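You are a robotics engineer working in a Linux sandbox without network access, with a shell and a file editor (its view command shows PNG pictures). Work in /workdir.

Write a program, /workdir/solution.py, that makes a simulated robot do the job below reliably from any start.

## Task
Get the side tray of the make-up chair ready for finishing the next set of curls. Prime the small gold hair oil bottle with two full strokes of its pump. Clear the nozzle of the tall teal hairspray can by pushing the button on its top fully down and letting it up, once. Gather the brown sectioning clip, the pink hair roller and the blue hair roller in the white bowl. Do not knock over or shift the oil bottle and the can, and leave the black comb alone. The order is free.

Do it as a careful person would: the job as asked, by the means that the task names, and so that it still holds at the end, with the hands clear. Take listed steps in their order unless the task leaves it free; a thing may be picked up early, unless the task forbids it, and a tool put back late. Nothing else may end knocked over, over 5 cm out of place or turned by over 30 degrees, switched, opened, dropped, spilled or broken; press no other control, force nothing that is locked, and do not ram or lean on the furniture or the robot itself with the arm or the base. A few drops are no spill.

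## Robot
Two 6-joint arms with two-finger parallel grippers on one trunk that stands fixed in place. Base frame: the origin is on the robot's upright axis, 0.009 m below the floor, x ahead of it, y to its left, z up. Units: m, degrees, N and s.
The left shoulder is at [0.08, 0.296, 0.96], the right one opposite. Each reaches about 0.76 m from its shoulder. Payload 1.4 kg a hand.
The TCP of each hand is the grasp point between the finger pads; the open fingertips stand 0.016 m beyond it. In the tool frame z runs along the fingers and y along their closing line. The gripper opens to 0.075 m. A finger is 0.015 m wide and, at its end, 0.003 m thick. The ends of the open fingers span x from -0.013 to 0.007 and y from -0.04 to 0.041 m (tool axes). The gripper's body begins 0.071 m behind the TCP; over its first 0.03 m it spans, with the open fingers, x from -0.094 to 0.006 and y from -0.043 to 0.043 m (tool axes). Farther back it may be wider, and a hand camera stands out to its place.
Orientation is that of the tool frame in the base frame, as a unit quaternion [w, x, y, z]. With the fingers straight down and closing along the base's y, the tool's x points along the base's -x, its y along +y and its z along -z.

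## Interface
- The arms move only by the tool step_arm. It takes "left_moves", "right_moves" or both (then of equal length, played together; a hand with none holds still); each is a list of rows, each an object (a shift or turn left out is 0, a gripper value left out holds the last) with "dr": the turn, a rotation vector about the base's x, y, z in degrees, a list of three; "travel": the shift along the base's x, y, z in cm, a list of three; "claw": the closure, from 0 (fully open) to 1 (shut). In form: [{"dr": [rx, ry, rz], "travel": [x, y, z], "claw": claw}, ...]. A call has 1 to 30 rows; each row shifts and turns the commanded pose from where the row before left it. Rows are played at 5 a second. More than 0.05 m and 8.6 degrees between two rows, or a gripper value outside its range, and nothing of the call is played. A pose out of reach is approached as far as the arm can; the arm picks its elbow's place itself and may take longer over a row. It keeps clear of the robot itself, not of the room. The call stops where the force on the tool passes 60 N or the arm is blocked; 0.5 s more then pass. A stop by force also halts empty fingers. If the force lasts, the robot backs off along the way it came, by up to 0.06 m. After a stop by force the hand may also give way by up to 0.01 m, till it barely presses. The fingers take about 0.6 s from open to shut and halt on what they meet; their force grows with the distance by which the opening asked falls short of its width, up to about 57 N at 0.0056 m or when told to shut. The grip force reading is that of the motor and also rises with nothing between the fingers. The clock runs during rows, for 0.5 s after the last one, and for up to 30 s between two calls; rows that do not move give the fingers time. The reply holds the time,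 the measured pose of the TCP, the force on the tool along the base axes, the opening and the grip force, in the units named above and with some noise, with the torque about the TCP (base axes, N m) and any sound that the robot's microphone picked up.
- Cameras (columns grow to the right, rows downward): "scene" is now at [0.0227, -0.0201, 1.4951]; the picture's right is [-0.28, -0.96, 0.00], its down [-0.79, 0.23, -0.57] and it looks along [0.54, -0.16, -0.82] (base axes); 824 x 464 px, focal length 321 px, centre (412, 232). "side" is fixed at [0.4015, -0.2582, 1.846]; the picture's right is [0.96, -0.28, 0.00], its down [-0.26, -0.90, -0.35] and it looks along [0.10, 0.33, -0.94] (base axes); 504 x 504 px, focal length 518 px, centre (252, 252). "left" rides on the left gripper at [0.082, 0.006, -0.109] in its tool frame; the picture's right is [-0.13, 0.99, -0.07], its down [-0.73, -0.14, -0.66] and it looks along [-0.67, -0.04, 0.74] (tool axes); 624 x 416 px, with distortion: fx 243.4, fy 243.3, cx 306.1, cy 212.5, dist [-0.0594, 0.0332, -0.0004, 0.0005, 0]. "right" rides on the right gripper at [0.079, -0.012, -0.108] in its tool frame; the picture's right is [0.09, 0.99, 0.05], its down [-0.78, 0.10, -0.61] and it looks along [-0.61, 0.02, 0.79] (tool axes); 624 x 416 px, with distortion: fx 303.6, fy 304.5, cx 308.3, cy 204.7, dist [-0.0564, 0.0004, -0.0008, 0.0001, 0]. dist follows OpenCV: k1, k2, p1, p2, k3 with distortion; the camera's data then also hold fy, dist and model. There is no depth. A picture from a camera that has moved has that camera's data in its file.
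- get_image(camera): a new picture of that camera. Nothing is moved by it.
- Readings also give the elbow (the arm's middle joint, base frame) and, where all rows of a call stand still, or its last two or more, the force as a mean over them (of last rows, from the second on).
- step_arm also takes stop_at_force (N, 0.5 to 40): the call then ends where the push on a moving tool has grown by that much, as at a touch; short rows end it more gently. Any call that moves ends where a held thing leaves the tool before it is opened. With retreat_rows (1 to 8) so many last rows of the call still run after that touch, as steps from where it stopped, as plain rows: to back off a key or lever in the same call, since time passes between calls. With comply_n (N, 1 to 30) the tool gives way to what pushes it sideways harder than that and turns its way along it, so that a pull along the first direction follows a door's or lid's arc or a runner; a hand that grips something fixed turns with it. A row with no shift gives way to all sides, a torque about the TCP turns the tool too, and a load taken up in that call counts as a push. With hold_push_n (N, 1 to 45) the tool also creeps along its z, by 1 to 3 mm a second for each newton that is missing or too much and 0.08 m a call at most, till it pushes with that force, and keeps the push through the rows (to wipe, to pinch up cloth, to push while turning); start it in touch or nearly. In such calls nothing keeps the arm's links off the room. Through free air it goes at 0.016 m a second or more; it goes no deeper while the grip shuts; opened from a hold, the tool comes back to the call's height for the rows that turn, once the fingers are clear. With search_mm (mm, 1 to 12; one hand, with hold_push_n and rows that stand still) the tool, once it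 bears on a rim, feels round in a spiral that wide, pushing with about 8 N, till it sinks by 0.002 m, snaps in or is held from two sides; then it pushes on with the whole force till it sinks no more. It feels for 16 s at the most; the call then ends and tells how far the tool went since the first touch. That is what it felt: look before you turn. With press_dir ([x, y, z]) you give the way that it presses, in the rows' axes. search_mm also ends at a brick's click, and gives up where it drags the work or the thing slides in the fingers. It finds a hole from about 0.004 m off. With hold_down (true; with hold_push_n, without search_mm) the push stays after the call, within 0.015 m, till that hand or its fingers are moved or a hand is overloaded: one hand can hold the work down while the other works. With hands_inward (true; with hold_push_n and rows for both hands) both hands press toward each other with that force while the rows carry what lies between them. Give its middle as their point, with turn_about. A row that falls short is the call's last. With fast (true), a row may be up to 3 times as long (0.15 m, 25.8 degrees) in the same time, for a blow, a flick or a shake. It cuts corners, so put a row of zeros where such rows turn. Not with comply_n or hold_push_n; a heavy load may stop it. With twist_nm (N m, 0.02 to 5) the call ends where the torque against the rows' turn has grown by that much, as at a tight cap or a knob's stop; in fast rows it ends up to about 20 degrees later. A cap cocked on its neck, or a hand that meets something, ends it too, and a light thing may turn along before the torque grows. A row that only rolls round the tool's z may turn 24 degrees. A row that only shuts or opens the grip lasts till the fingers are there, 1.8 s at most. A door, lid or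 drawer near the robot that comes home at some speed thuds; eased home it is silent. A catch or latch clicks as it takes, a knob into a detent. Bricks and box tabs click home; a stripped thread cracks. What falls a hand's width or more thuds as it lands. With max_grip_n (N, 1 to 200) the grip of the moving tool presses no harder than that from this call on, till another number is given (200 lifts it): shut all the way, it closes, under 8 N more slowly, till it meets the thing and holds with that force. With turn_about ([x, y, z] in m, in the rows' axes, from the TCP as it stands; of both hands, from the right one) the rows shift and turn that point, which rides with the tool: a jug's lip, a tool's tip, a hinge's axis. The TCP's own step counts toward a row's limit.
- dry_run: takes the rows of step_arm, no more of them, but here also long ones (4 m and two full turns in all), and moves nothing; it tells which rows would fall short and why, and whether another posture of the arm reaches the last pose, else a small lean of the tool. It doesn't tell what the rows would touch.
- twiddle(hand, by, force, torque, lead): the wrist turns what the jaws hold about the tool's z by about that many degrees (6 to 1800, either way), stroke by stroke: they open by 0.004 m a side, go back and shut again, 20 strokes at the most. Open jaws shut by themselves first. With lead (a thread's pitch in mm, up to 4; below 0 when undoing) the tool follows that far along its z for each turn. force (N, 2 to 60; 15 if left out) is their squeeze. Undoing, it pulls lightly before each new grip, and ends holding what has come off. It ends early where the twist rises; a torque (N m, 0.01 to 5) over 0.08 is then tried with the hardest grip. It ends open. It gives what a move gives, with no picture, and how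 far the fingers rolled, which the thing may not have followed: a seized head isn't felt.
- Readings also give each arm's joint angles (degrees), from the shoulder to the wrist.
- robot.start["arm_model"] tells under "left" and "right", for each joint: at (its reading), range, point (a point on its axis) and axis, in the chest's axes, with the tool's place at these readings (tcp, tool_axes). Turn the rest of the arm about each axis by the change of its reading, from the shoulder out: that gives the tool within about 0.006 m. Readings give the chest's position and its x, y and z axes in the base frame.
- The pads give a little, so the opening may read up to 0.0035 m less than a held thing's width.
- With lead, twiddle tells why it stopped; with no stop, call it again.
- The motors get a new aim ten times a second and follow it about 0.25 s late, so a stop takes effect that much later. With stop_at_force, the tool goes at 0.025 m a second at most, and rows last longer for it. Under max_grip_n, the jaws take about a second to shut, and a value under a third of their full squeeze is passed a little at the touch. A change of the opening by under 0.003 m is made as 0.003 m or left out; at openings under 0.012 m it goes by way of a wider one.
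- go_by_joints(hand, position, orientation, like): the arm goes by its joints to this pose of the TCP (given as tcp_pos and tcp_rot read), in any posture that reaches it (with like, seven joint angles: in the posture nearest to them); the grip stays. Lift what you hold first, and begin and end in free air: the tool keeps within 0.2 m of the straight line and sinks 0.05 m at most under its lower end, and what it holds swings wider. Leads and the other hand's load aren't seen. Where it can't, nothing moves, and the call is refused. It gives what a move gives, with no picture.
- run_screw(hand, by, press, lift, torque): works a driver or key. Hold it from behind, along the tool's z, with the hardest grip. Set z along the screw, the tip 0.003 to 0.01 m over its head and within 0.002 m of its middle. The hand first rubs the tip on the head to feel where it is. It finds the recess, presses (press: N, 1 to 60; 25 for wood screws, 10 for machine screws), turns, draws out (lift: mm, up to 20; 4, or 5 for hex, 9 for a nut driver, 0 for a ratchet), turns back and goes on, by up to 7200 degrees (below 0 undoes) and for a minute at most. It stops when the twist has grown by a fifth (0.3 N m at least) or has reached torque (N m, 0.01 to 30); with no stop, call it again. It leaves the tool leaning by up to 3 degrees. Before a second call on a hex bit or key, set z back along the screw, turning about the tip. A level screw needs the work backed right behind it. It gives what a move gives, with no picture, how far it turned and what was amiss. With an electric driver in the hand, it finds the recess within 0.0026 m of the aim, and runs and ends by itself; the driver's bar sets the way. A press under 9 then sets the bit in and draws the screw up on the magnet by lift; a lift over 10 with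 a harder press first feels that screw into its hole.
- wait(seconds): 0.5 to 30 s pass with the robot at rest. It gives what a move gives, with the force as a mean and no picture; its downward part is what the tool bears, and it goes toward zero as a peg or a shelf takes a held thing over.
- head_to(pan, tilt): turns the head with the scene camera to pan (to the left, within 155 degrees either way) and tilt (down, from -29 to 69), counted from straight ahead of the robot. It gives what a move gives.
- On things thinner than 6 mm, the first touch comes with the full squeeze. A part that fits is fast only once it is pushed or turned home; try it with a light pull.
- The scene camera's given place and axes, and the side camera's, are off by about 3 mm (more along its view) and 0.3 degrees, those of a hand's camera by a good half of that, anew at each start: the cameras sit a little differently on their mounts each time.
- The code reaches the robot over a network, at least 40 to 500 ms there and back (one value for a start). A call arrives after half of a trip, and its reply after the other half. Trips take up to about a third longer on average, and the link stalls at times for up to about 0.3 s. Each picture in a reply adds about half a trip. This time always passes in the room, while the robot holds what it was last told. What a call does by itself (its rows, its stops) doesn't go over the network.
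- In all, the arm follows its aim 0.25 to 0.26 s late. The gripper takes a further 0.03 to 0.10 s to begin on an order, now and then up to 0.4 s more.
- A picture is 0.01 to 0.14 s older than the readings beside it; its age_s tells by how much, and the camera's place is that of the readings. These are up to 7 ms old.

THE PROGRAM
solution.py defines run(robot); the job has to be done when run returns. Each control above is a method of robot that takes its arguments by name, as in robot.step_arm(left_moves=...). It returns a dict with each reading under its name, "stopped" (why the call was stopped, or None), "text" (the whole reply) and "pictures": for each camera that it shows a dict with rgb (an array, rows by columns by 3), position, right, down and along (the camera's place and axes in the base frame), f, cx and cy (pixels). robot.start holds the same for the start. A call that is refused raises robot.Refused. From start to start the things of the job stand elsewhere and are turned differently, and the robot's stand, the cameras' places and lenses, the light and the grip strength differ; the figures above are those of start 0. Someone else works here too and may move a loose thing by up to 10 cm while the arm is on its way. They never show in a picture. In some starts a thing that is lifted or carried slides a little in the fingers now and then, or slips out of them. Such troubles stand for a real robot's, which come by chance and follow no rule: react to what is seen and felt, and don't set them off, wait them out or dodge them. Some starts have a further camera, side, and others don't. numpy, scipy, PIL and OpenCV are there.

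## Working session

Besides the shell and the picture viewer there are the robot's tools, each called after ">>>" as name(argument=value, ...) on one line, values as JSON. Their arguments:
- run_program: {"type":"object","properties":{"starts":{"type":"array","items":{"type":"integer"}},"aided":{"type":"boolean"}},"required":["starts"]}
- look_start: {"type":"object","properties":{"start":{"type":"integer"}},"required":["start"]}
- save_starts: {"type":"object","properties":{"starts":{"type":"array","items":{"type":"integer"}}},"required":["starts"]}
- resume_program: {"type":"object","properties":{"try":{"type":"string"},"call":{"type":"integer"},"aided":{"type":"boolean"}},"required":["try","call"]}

Start 0 reads:
clock: 0.0
left_tcp_pos: [0.3892, 0.2216, 0.8861]
left_tcp_rot: [0.003, -0.001, 1.0, -0.005]
left_contact_force: [-0.7, 0.4, 0.9]
left_ft_torque: [-0.01, 0.02, -0.02]
left_grip_width: 0.0751
left_finger_force: 0.0
left_joint angles: [11.6, 26.2, 0.0, 93.7, 59.6, 89.5, 11.7]
left_elbow: [0.1941, 0.2717, 1.1968]
right_tcp_pos: [0.3964, -0.3031, 0.8842]
right_tcp_rot: [-0.001, 0.0, 1.0, -0.003]
right_contact_force: [0.5, -1.4, 0.9]
right_ft_torque: [-0.02, 0.0, 0.02]
right_grip_width: 0.0751
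right_finger_force: 0.0
right_joint angles: [-0.3, 26.8, 0.0, 93.4, 60.0, 90.4, -0.3]
right_elbow: [0.199, -0.3011, 1.1959]
chest position: [-0.0001, 0.0003, 0.96]
chest axes: [[1.0, 0.0, 0.0], [0.0, 1.0, 0.0], [0.0, 0.0, 1.0]]
head pan, tilt: [-16.3, 55.4]
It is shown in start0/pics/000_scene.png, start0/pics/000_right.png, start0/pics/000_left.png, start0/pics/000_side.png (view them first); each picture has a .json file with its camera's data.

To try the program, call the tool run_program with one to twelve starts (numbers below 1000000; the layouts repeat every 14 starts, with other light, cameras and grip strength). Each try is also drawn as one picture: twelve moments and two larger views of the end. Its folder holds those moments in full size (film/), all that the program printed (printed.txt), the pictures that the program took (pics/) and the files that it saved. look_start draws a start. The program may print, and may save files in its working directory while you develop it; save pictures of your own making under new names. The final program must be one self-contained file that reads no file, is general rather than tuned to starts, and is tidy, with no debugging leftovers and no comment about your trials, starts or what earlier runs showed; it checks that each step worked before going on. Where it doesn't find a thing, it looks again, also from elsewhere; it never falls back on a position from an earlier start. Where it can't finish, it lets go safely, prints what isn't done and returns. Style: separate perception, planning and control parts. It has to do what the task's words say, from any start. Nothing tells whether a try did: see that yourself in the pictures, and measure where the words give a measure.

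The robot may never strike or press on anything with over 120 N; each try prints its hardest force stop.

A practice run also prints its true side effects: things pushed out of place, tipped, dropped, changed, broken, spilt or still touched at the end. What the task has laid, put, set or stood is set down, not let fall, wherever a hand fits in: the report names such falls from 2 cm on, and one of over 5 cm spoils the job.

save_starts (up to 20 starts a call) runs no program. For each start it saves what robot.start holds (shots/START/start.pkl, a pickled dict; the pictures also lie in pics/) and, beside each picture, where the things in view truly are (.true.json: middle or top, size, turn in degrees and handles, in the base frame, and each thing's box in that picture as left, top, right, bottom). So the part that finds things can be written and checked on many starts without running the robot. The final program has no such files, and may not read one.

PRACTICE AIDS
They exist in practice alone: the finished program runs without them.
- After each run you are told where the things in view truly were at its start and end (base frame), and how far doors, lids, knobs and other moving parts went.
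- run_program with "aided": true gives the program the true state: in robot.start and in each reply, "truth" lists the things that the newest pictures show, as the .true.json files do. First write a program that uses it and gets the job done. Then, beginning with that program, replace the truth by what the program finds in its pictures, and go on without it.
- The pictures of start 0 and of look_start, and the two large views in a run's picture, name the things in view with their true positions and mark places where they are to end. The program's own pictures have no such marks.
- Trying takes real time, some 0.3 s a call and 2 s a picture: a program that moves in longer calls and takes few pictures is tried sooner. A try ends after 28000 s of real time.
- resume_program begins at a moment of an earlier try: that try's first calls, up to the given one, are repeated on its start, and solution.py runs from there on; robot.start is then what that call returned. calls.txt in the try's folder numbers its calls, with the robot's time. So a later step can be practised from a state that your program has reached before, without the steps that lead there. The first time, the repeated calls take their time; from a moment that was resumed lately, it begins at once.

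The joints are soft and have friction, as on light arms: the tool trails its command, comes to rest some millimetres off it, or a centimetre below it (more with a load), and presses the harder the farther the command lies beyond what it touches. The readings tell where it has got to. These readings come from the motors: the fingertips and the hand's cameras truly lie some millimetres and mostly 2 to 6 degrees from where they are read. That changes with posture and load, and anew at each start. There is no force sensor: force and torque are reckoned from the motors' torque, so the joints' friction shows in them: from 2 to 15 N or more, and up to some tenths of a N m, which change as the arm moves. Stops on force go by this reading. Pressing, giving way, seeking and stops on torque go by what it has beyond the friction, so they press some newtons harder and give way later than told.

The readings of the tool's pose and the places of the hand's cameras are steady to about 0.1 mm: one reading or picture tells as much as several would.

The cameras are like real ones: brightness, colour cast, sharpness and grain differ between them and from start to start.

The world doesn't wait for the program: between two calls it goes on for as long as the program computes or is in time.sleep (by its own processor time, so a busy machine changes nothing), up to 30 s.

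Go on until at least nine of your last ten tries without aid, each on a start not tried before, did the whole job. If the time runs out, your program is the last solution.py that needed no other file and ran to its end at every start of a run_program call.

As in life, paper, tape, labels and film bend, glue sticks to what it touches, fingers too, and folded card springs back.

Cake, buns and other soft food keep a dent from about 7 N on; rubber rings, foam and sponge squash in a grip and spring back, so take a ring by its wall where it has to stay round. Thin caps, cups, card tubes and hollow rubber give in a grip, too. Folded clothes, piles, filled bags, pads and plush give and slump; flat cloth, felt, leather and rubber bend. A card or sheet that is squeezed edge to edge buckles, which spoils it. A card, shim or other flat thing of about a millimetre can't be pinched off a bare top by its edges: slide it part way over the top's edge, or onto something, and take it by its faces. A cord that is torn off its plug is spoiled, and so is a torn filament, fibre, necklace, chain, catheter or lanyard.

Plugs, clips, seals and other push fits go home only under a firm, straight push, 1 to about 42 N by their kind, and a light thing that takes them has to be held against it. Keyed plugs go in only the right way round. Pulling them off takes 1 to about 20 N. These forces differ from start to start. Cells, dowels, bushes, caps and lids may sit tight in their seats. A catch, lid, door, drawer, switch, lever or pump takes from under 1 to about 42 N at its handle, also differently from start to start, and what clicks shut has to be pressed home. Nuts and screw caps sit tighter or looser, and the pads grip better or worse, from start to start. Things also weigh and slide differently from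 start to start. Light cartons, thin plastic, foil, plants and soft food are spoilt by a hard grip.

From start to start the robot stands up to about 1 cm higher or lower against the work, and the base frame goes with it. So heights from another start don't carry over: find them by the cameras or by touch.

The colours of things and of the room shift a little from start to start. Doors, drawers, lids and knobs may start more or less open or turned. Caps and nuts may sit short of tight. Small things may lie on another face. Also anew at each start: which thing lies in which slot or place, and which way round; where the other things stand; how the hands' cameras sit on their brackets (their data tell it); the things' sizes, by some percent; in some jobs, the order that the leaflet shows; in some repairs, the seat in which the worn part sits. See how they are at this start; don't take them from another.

```bash
cd /workdir; ls -laR . | head -50; cat start0/pics/*.json; nproc; free -g; python3 -c "import cv2, scipy, numpy; print(cv2.__version__, scipy.__version__, numpy.__version__)"; pip list 2>/dev/null
```

```text
.:
total 16
drwxr-xr-x  4 agent agent 4096 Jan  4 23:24 .
drwxr-xr-x 22 root  root  4096 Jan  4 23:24 ..
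drwxr-xr-x  2 agent agent 4096 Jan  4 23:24 pics
drwxr-xr-x  3 agent agent 4096 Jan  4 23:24 start0

./pics:
total 8
drwxr-xr-x 2 agent agent 4096 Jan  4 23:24 .
drwxr-xr-x 4 agent agent 4096 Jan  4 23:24 ..

./start0:
total 12
drwxr-xr-x 3 agent agent 4096 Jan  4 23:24 .
drwxr-xr-x 4 agent agent 4096 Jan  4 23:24 ..
drwxr-xr-x 2 agent agent 4096 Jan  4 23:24 pics

./start0/pics:
total 1696
drwxr-xr-x 2 agent agent   4096 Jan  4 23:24 .
drwxr-xr-x 3 agent agent   4096 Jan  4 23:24 ..
-rw-r--r-- 1 agent agent    276 Jan  1  1970 000_left.json
-rw-r--r-- 1 agent agent 399458 Jan  1  1970 000_left.png
-rw-r--r-- 1 agent agent    278 Jan  1  1970 000_right.json
-rw-r--r-- 1 agent agent 317288 Jan  1  1970 000_right.png
-rw-r--r-- 1 agent agent    200 Jan  1  1970 000_scene.json
-rw-r--r-- 1 agent agent 598921 Jan  1  1970 000_scene.png
-rw-r--r-- 1 agent agent    197 Jan  1  1970 000_side.json
-rw-r--r-- 1 agent agent 386107 Jan  1  1970 000_side.png
{"position": [0.3057, 0.2288, 0.9953], "right": [0.1267, 0.9904, 0.0565], "down": [0.7288, -0.1315, 0.672], "along": [0.6729, -0.044, -0.7384], "f": 243.4, "cx": 306.1, "cy": 212.5, "fy": 243.3, "dist": [-0.0594, 0.0332, -0.0004, 0.0005, 0], "model": "radial", "age_s": 0.043}{"position": [0.3169, -0.314, 0.9912], "right": [-0.0944, 0.9939, -0.0574], "down": [0.7835, 0.1097, 0.6116], "along": [0.6142, 0.0128, -0.7891], "f": 303.6, "cx": 308.3, "cy": 204.7, "fy": 304.5, "dist": [-0.0564, 0.0004, -0.0008, 0.0001, 0], "model": "radial", "age_s": 0.029}{"position": [0.0227, -0.0201, 1.4951], "right": [-0.2804, -0.9599, 0.0], "down": [-0.7904, 0.2309, -0.5674], "along": [0.5447, -0.1591, -0.8234], "f": 321.2, "cx": 412.0, "cy": 232.0, "age_s": 0.023}{"position": [0.4015, -0.2582, 1.846], "right": [0.9596, -0.2815, 0.0], "down": [-0.2639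, -0.8995, -0.3482], "along": [0.098, 0.3342, -0.9374], "f": 517.7, "cx": 252.0, "cy": 252.0, "age_s": 0.044}2
               total        used        free      shared  buff/cache   available
Mem:               3           0           3           0           0           3
Swap:              0           0           0
4.12.0 1.16.1 2.3.5
```

View /workdir/start0/pics/000_scene.png

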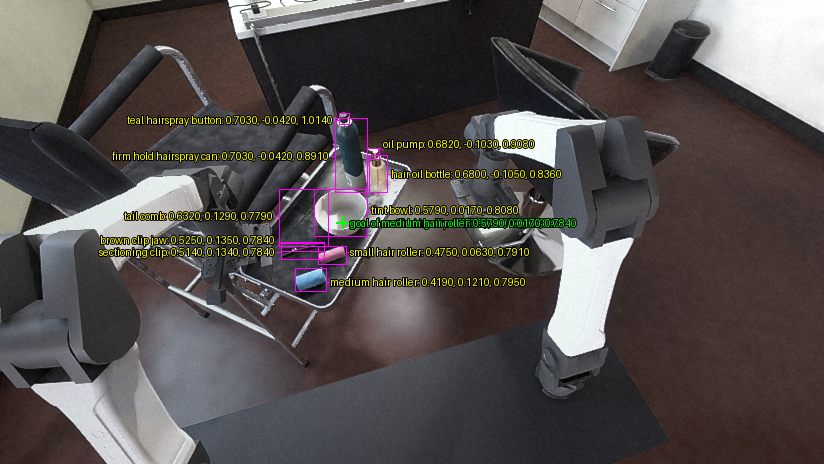

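View /workdir/start0/pics/000_right.png

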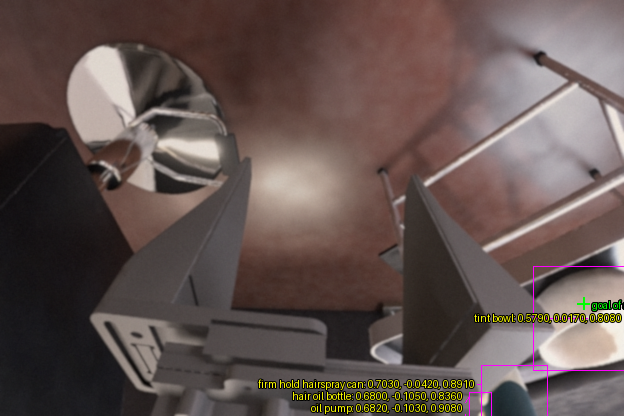

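View /workdir/start0/pics/000_left.png

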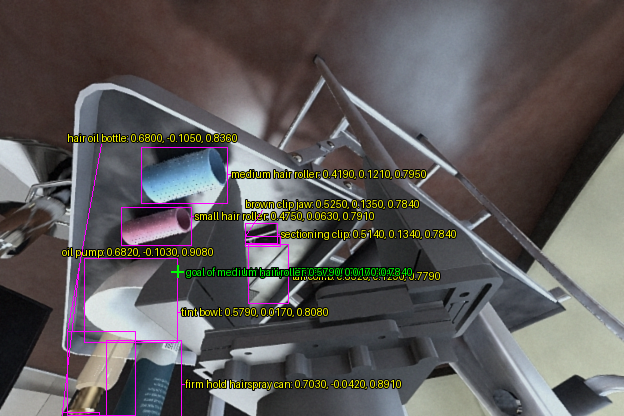

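View /workdir/start0/pics/000_side.png

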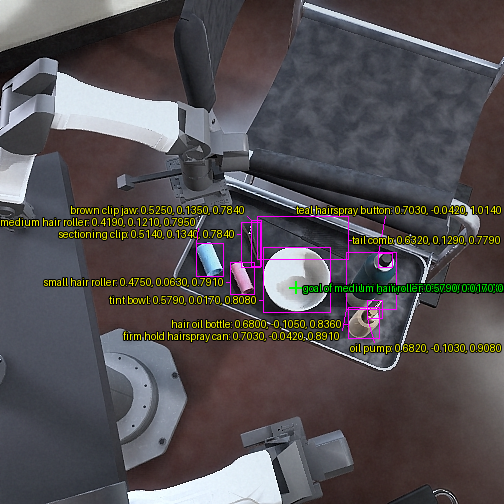

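>>> save_starts(starts=[0,1,2,3,4,5,6,7,8,9,10,11,12,13,14,15,16,17,18,19])

```text
shots/0: start.pkl, pics/000_scene.true.json, pics/000_right.true.json, pics/000_left.true.json, pics/000_side.true.json
shots/1: start.pkl, pics/000_scene.true.json, pics/000_right.true.json, pics/000_left.true.json, pics/000_side.true.json
shots/2: start.pkl, pics/000_scene.true.json, pics/000_right.true.json, pics/000_left.true.json, pics/000_side.true.json
shots/3: start.pkl, pics/000_scene.true.json, pics/000_right.true.json, pics/000_left.true.json, pics/000_side.true.json
shots/4: start.pkl, pics/000_scene.true.json, pics/000_right.true.json, pics/000_left.true.json, pics/000_side.true.json
shots/5: start.pkl, pics/000_scene.true.json, pics/000_right.true.json, pics/000_left.true.json, pics/000_side.true.json
shots/6: start.pkl, pics/000_scene.true.json, pics/000_right.true.json, pics/000_left.true.json, pics/000_side.true.json
shots/7: start.pkl, pics/000_scene.true.json, pics/000_right.true.json, pics/000_left.true.json, pics/000_side.true.json
shots/8: start.pkl, pics/000_scene.true.json, pics/000_right.true.json, pics/000_left.true.json, pics/000_side.true.json
shots/9: start.pkl, pics/000_scene.true.json, pics/000_right.true.json, pics/000_left.true.json, pics/000_side.true.json
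shots/10: start.pkl, pics/000_scene.true.json, pics/000_right.true.json, pics/000_left.true.json, pics/000_side.true.json
shots/11: start.pkl, pics/000_scene.true.json, pics/000_right.true.json, pics/000_left.true.json, pics/000_side.true.json
shots/12: start.pkl, pics/000_scene.true.json, pics/000_right.true.json, pics/000_left.true.json, pics/000_side.true.json
shots/13: start.pkl, pics/000_scene.true.json, pics/000_right.true.json, pics/000_left.true.json, pics/000_side.true.json
shots/14: start.pkl, pics/000_scene.true.json, pics/000_right.true.json, pics/000_left.true.json, pics/000_side.true.json
shots/15: start.pkl, pics/000_scene.true.json, pics/000_right.true.json, pics/000_left.true.json, pics/000_side.true.json
shots/16: start.pkl, pics/000_scene.true.json, pics/000_right.true.json, pics/000_left.true.json, pics/000_side.true.json
shots/17: start.pkl, pics/000_scene.true.json, pics/000_right.true.json, pics/000_left.true.json, pics/000_side.true.json
shots/18: start.pkl, pics/000_scene.true.json, pics/000_right.true.json, pics/000_left.true.json, pics/000_side.true.json
shots/19: start.pkl, pics/000_scene.true.json, pics/000_right.true.json, pics/000_left.true.json, pics/000_side.true.json
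```

```bash
cd /workdir; ls shots/0 shots/0/pics shots/1/pics; cat shots/0/pics/000_scene.true.json; echo; python3 -c "
import pickle
d=pickle.load(open('shots/0/start.pkl','rb'))
for k,v in d.items():
    if k=='pictures':
        for c,p in v.items(): print(c,{a:(b if a!='rgb' else b.shape) for a,b in p.items()})
    else: print(repr(k),repr(v))
"
```

```text
shots/0:
pics
start.pkl

shots/0/pics:
000_left.json
000_left.png
000_left.true.json
000_right.json
000_right.png
000_right.true.json
000_scene.json
000_scene.png
000_scene.true.json
000_side.json
000_side.png
000_side.true.json

shots/1/pics:
000_left.json
000_left.png
000_left.true.json
000_right.json
000_right.png
000_right.true.json
000_scene.json
000_scene.png
000_scene.true.json
000_side.json
000_side.png
000_side.true.json
{"time_s": 0.0, "things": [{"name": "oil pump", "centre": [0.682, -0.103, 0.908], "handles": [[0.68, -0.105, 0.917]], "moves": "slides", "axis": [0.0, 0.0, -1.0], "now": -0.0, "shut_open": [0.0, 0.007], "box": [367, 148, 379, 159]}, {"name": "teal hairspray button", "centre": [0.703, -0.042, 1.014], "handles": [[0.703, -0.042, 1.023]], "moves": "slides", "axis": [0.0, 0.0, -1.0], "now": -0.0, "shut_open": [0.0, 0.003], "box": [339, 113, 349, 124]}, {"name": "sectioning clip", "centre": [0.514, 0.134, 0.784], "size": [0.107, 0.014, 0.013], "yaw": 90.0, "tilt": 1, "foot_top_z": [0.777, 0.791], "box": [281, 243, 324, 259]}, {"name": "tint bowl", "centre": [0.579, 0.017, 0.808], "size": [0.136, 0.133, 0.06], "yaw": 97.0, "tilt": 0, "foot_top_z": [0.777, 0.838], "box": [314, 189, 367, 236]}, {"name": "small hair roller", "centre": [0.475, 0.063, 0.791], "size": [0.063, 0.027, 0.027], "yaw": 97.0, "tilt": 0, "foot_top_z": [0.777, 0.804], "box": [318, 246, 346, 264]}, {"name": "medium hair roller",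 "centre": [0.419, 0.121, 0.795], "size": [0.063, 0.035, 0.035], "yaw": 97.0, "tilt": 0, "foot_top_z": [0.777, 0.812], "box": [295, 268, 326, 291]}, {"name": "brown clip jaw", "centre": [0.525, 0.135, 0.784], "moves": "turns", "axis": [0.01, 0.0, 1.0], "pivot": [0.52, 0.156, 0.777], "now": -0.0, "shut_open": [0.0, 32.0], "box": [281, 242, 324, 251]}, {"name": "tail comb", "centre": [0.632, 0.129, 0.779], "size": [0.215, 0.026, 0.004], "yaw": 137.0, "tilt": 0, "foot_top_z": [0.777, 0.781], "box": [279, 189, 328, 246]}, {"name": "hair oil bottle", "centre": [0.68, -0.105, 0.836], "size": [0.046, 0.046, 0.118], "yaw": 127.0, "tilt": 0, "foot_top_z": [0.777, 0.895], "box": [369, 155, 387, 192]}, {"name": "firm hold hairspray can", "centre": [0.703, -0.042, 0.891], "size": [0.055, 0.055, 0.227], "yaw": 69.0, "tilt": 0, "foot_top_z": [0.777, 1.004], "box": [335, 118, 367, 192]}]}
'stopped' None
'text' 'clock: 0.0\nleft_tcp_pos: [0.3892, 0.2216, 0.8861]\nleft_tcp_rot: [0.003, -0.001, 1.0, -0.005]\nleft_contact_force: [-0.7, 0.4, 0.9]\nleft_ft_torque: [-0.01, 0.02, -0.02]\nleft_grip_width: 0.0751\nleft_finger_force: 0.0\nleft_joint angles: [11.6, 26.2, 0.0, 93.7, 59.6, 89.5, 11.7]\nleft_elbow: [0.1941, 0.2717, 1.1968]\nright_tcp_pos: [0.3964, -0.3031, 0.8842]\nright_tcp_rot: [-0.001, 0.0, 1.0, -0.003]\nright_contact_force: [0.5, -1.4, 0.9]\nright_ft_torque: [-0.02, 0.0, 0.02]\nright_grip_width: 0.0751\nright_finger_force: 0.0\nright_joint angles: [-0.3, 26.8, 0.0, 93.4, 60.0, 90.4, -0.3]\nright_elbow: [0.199, -0.3011, 1.1959]\nchest position: [-0.0001, 0.0003, 0.96]\nchest axes: [[1.0, 0.0, 0.0], [0.0, 1.0, 0.0], [0.0, 0.0, 1.0]]\nhead pan, tilt: [-16.3, 55.4]'
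'clock' 0.0
'left_tcp_pos' [0.3892, 0.2216, 0.8861]
'left_tcp_rot' [0.003, -0.001, 1.0, -0.005]
'left_contact_force' [-0.7, 0.4, 0.9]
'left_ft_torque' [-0.01, 0.02, -0.02]
'left_grip_width' 0.0751
'left_finger_force' 0.0
'left_joint angles' [11.6, 26.2, 0.0, 93.7, 59.6, 89.5, 11.7]
'left_elbow' [0.1941, 0.2717, 1.1968]
'right_tcp_pos' [0.3964, -0.3031, 0.8842]
'right_tcp_rot' [-0.001, 0.0, 1.0, -0.003]
'right_contact_force' [0.5, -1.4, 0.9]
'right_ft_torque' [-0.02, 0.0, 0.02]
'right_grip_width' 0.0751
'right_finger_force' 0.0
'right_joint angles' [-0.3, 26.8, 0.0, 93.4, 60.0, 90.4, -0.3]
'right_elbow' [0.199, -0.3011, 1.1959]
'chest position' [-0.0001, 0.0003, 0.96]
'chest axes' [[1.0, 0.0, 0.0], [0.0, 1.0, 0.0], [0.0, 0.0, 1.0]]
'head pan, tilt' [-16.3, 55.4]
scene {'position': array([ 0.0227, -0.0201,  1.4951]), 'right': array([-0.2804, -0.9599,  0.    ]), 'down': array([-0.7904,  0.2309, -0.5674]), 'along': array([ 0.5447, -0.1591, -0.8234]), 'f': 321.2, 'cx': 412.0, 'cy': 232.0, 'age_s': 0.023, 'rgb': (464, 824, 3)}
right {'position': array([ 0.3169, -0.314 ,  0.9912]), 'right': array([-0.0944,  0.9939, -0.0574]), 'down': array([0.7835, 0.1097, 0.6116]), 'along': array([ 0.6142,  0.0128, -0.7891]), 'f': 303.6, 'cx': 308.3, 'cy': 204.7, 'fy': 304.5, 'dist': array([-0.0564,  0.0004, -0.0008,  0.0001,  0.    ]), 'model': 'radial', 'age_s': 0.029, 'rgb': (416, 624, 3)}
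left {'position': array([0.3057, 0.2288, 0.9953]), 'right': array([0.1267, 0.9904, 0.0565]), 'down': array([ 0.7288, -0.1315,  0.672 ]), 'along': array([ 0.6729, -0.044 , -0.7384]), 'f': 243.4, 'cx': 306.1, 'cy': 212.5, 'fy': 243.3, 'dist': array([-0.0594,  0.0332, -0.0004,  0.0005,  0.    ]), 'model': 'radial', 'age_s': 0.043, 'rgb': (416, 624, 3)}
side {'position': array([ 0.4015, -0.2582,  1.846 ]), 'right': array([ 0.9596, -0.2815,  0.    ]), 'down': array([-0.2639, -0.8995, -0.3482]), 'along': array([ 0.098 ,  0.3342, -0.9374]), 'f': 517.7, 'cx': 252.0, 'cy': 252.0, 'age_s': 0.044, 'rgb': (504, 504, 3)}
'arm_model' {'left': {'at': [11.64, 26.21, 0.0, 93.67, 59.58, 89.51, 11.72], 'range': [[-148.0, 173.0], [-88.0, 118.0], [0.0, 0.0], [2.0, 175.0], [-88.0, 88.0], [2.0, 178.0], [-118.0, 118.0]], 'point': [[0.06, 0.3, -0.0409], [0.0796, 0.2959, 0.0], [0.0796, 0.2959, 0.0], [0.1938, 0.2724, 0.2369], [0.4311, 0.2235, 0.1668], [0.4705, 0.2154, 0.0932], [0.4321, 0.223, 0.0576]], 'axis': [[0.0, 0.0, -1.0], [0.2018, 0.9794, 0.0], [0.0, 0.0, 0.0], [0.2018, 0.9794, 0.0], [0.2018, 0.9794, 0.0], [0.9794, -0.2018, 0.0095], [-0.0076, 0.0103, 0.9999]], 'slides': [False, False, False, False, False, False, False], 'tcp': [0.3891, 0.2216, -0.0738], 'tool_axes': [[-1.0, -0.0014, -0.0075], [-0.0014, 0.9999, -0.0104], [0.0076, -0.0103, -0.9999]]}, 'right': {'at': [-0.31, 26.78, 0.0, 93.4, 59.95, 90.38, -0.29], 'range': [[-148.0, 173.0], [-88.0, 118.0], [0.0, 0.0], [2.0, 175.0], [-88.0, 88.0], [2.0, 178.0], [-118.0, 118.0]], 'point': [[0.06, -0.3, -0.0409], [0.08, -0.3001, 0.0], [0.08, -0.3001, 0.0], [0.1989, -0.3007, 0.2357], [0.4409, -0.302, 0.1644], [0.4802, -0.3022, 0.0903], [0.4406, -0.3023, 0.0551]], 'axis': [[0.0, 0.0, 1.0], [0.0053, 1.0, 0.0], [0.0, 0.0, 0.0], [0.0053, 1.0, 0.0], [0.0053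, 1.0, 0.0], [-1.0, 0.0053, 0.0023], [-0.0023, -0.0067, -1.0]], 'slides': [False, False, False, False, False, False, False], 'tcp': [0.3963, -0.3031, -0.0758], 'tool_axes': [[-1.0, 0.0004, 0.0023], [0.0003, 1.0, -0.0067], [-0.0023, -0.0067, -1.0]]}}
```

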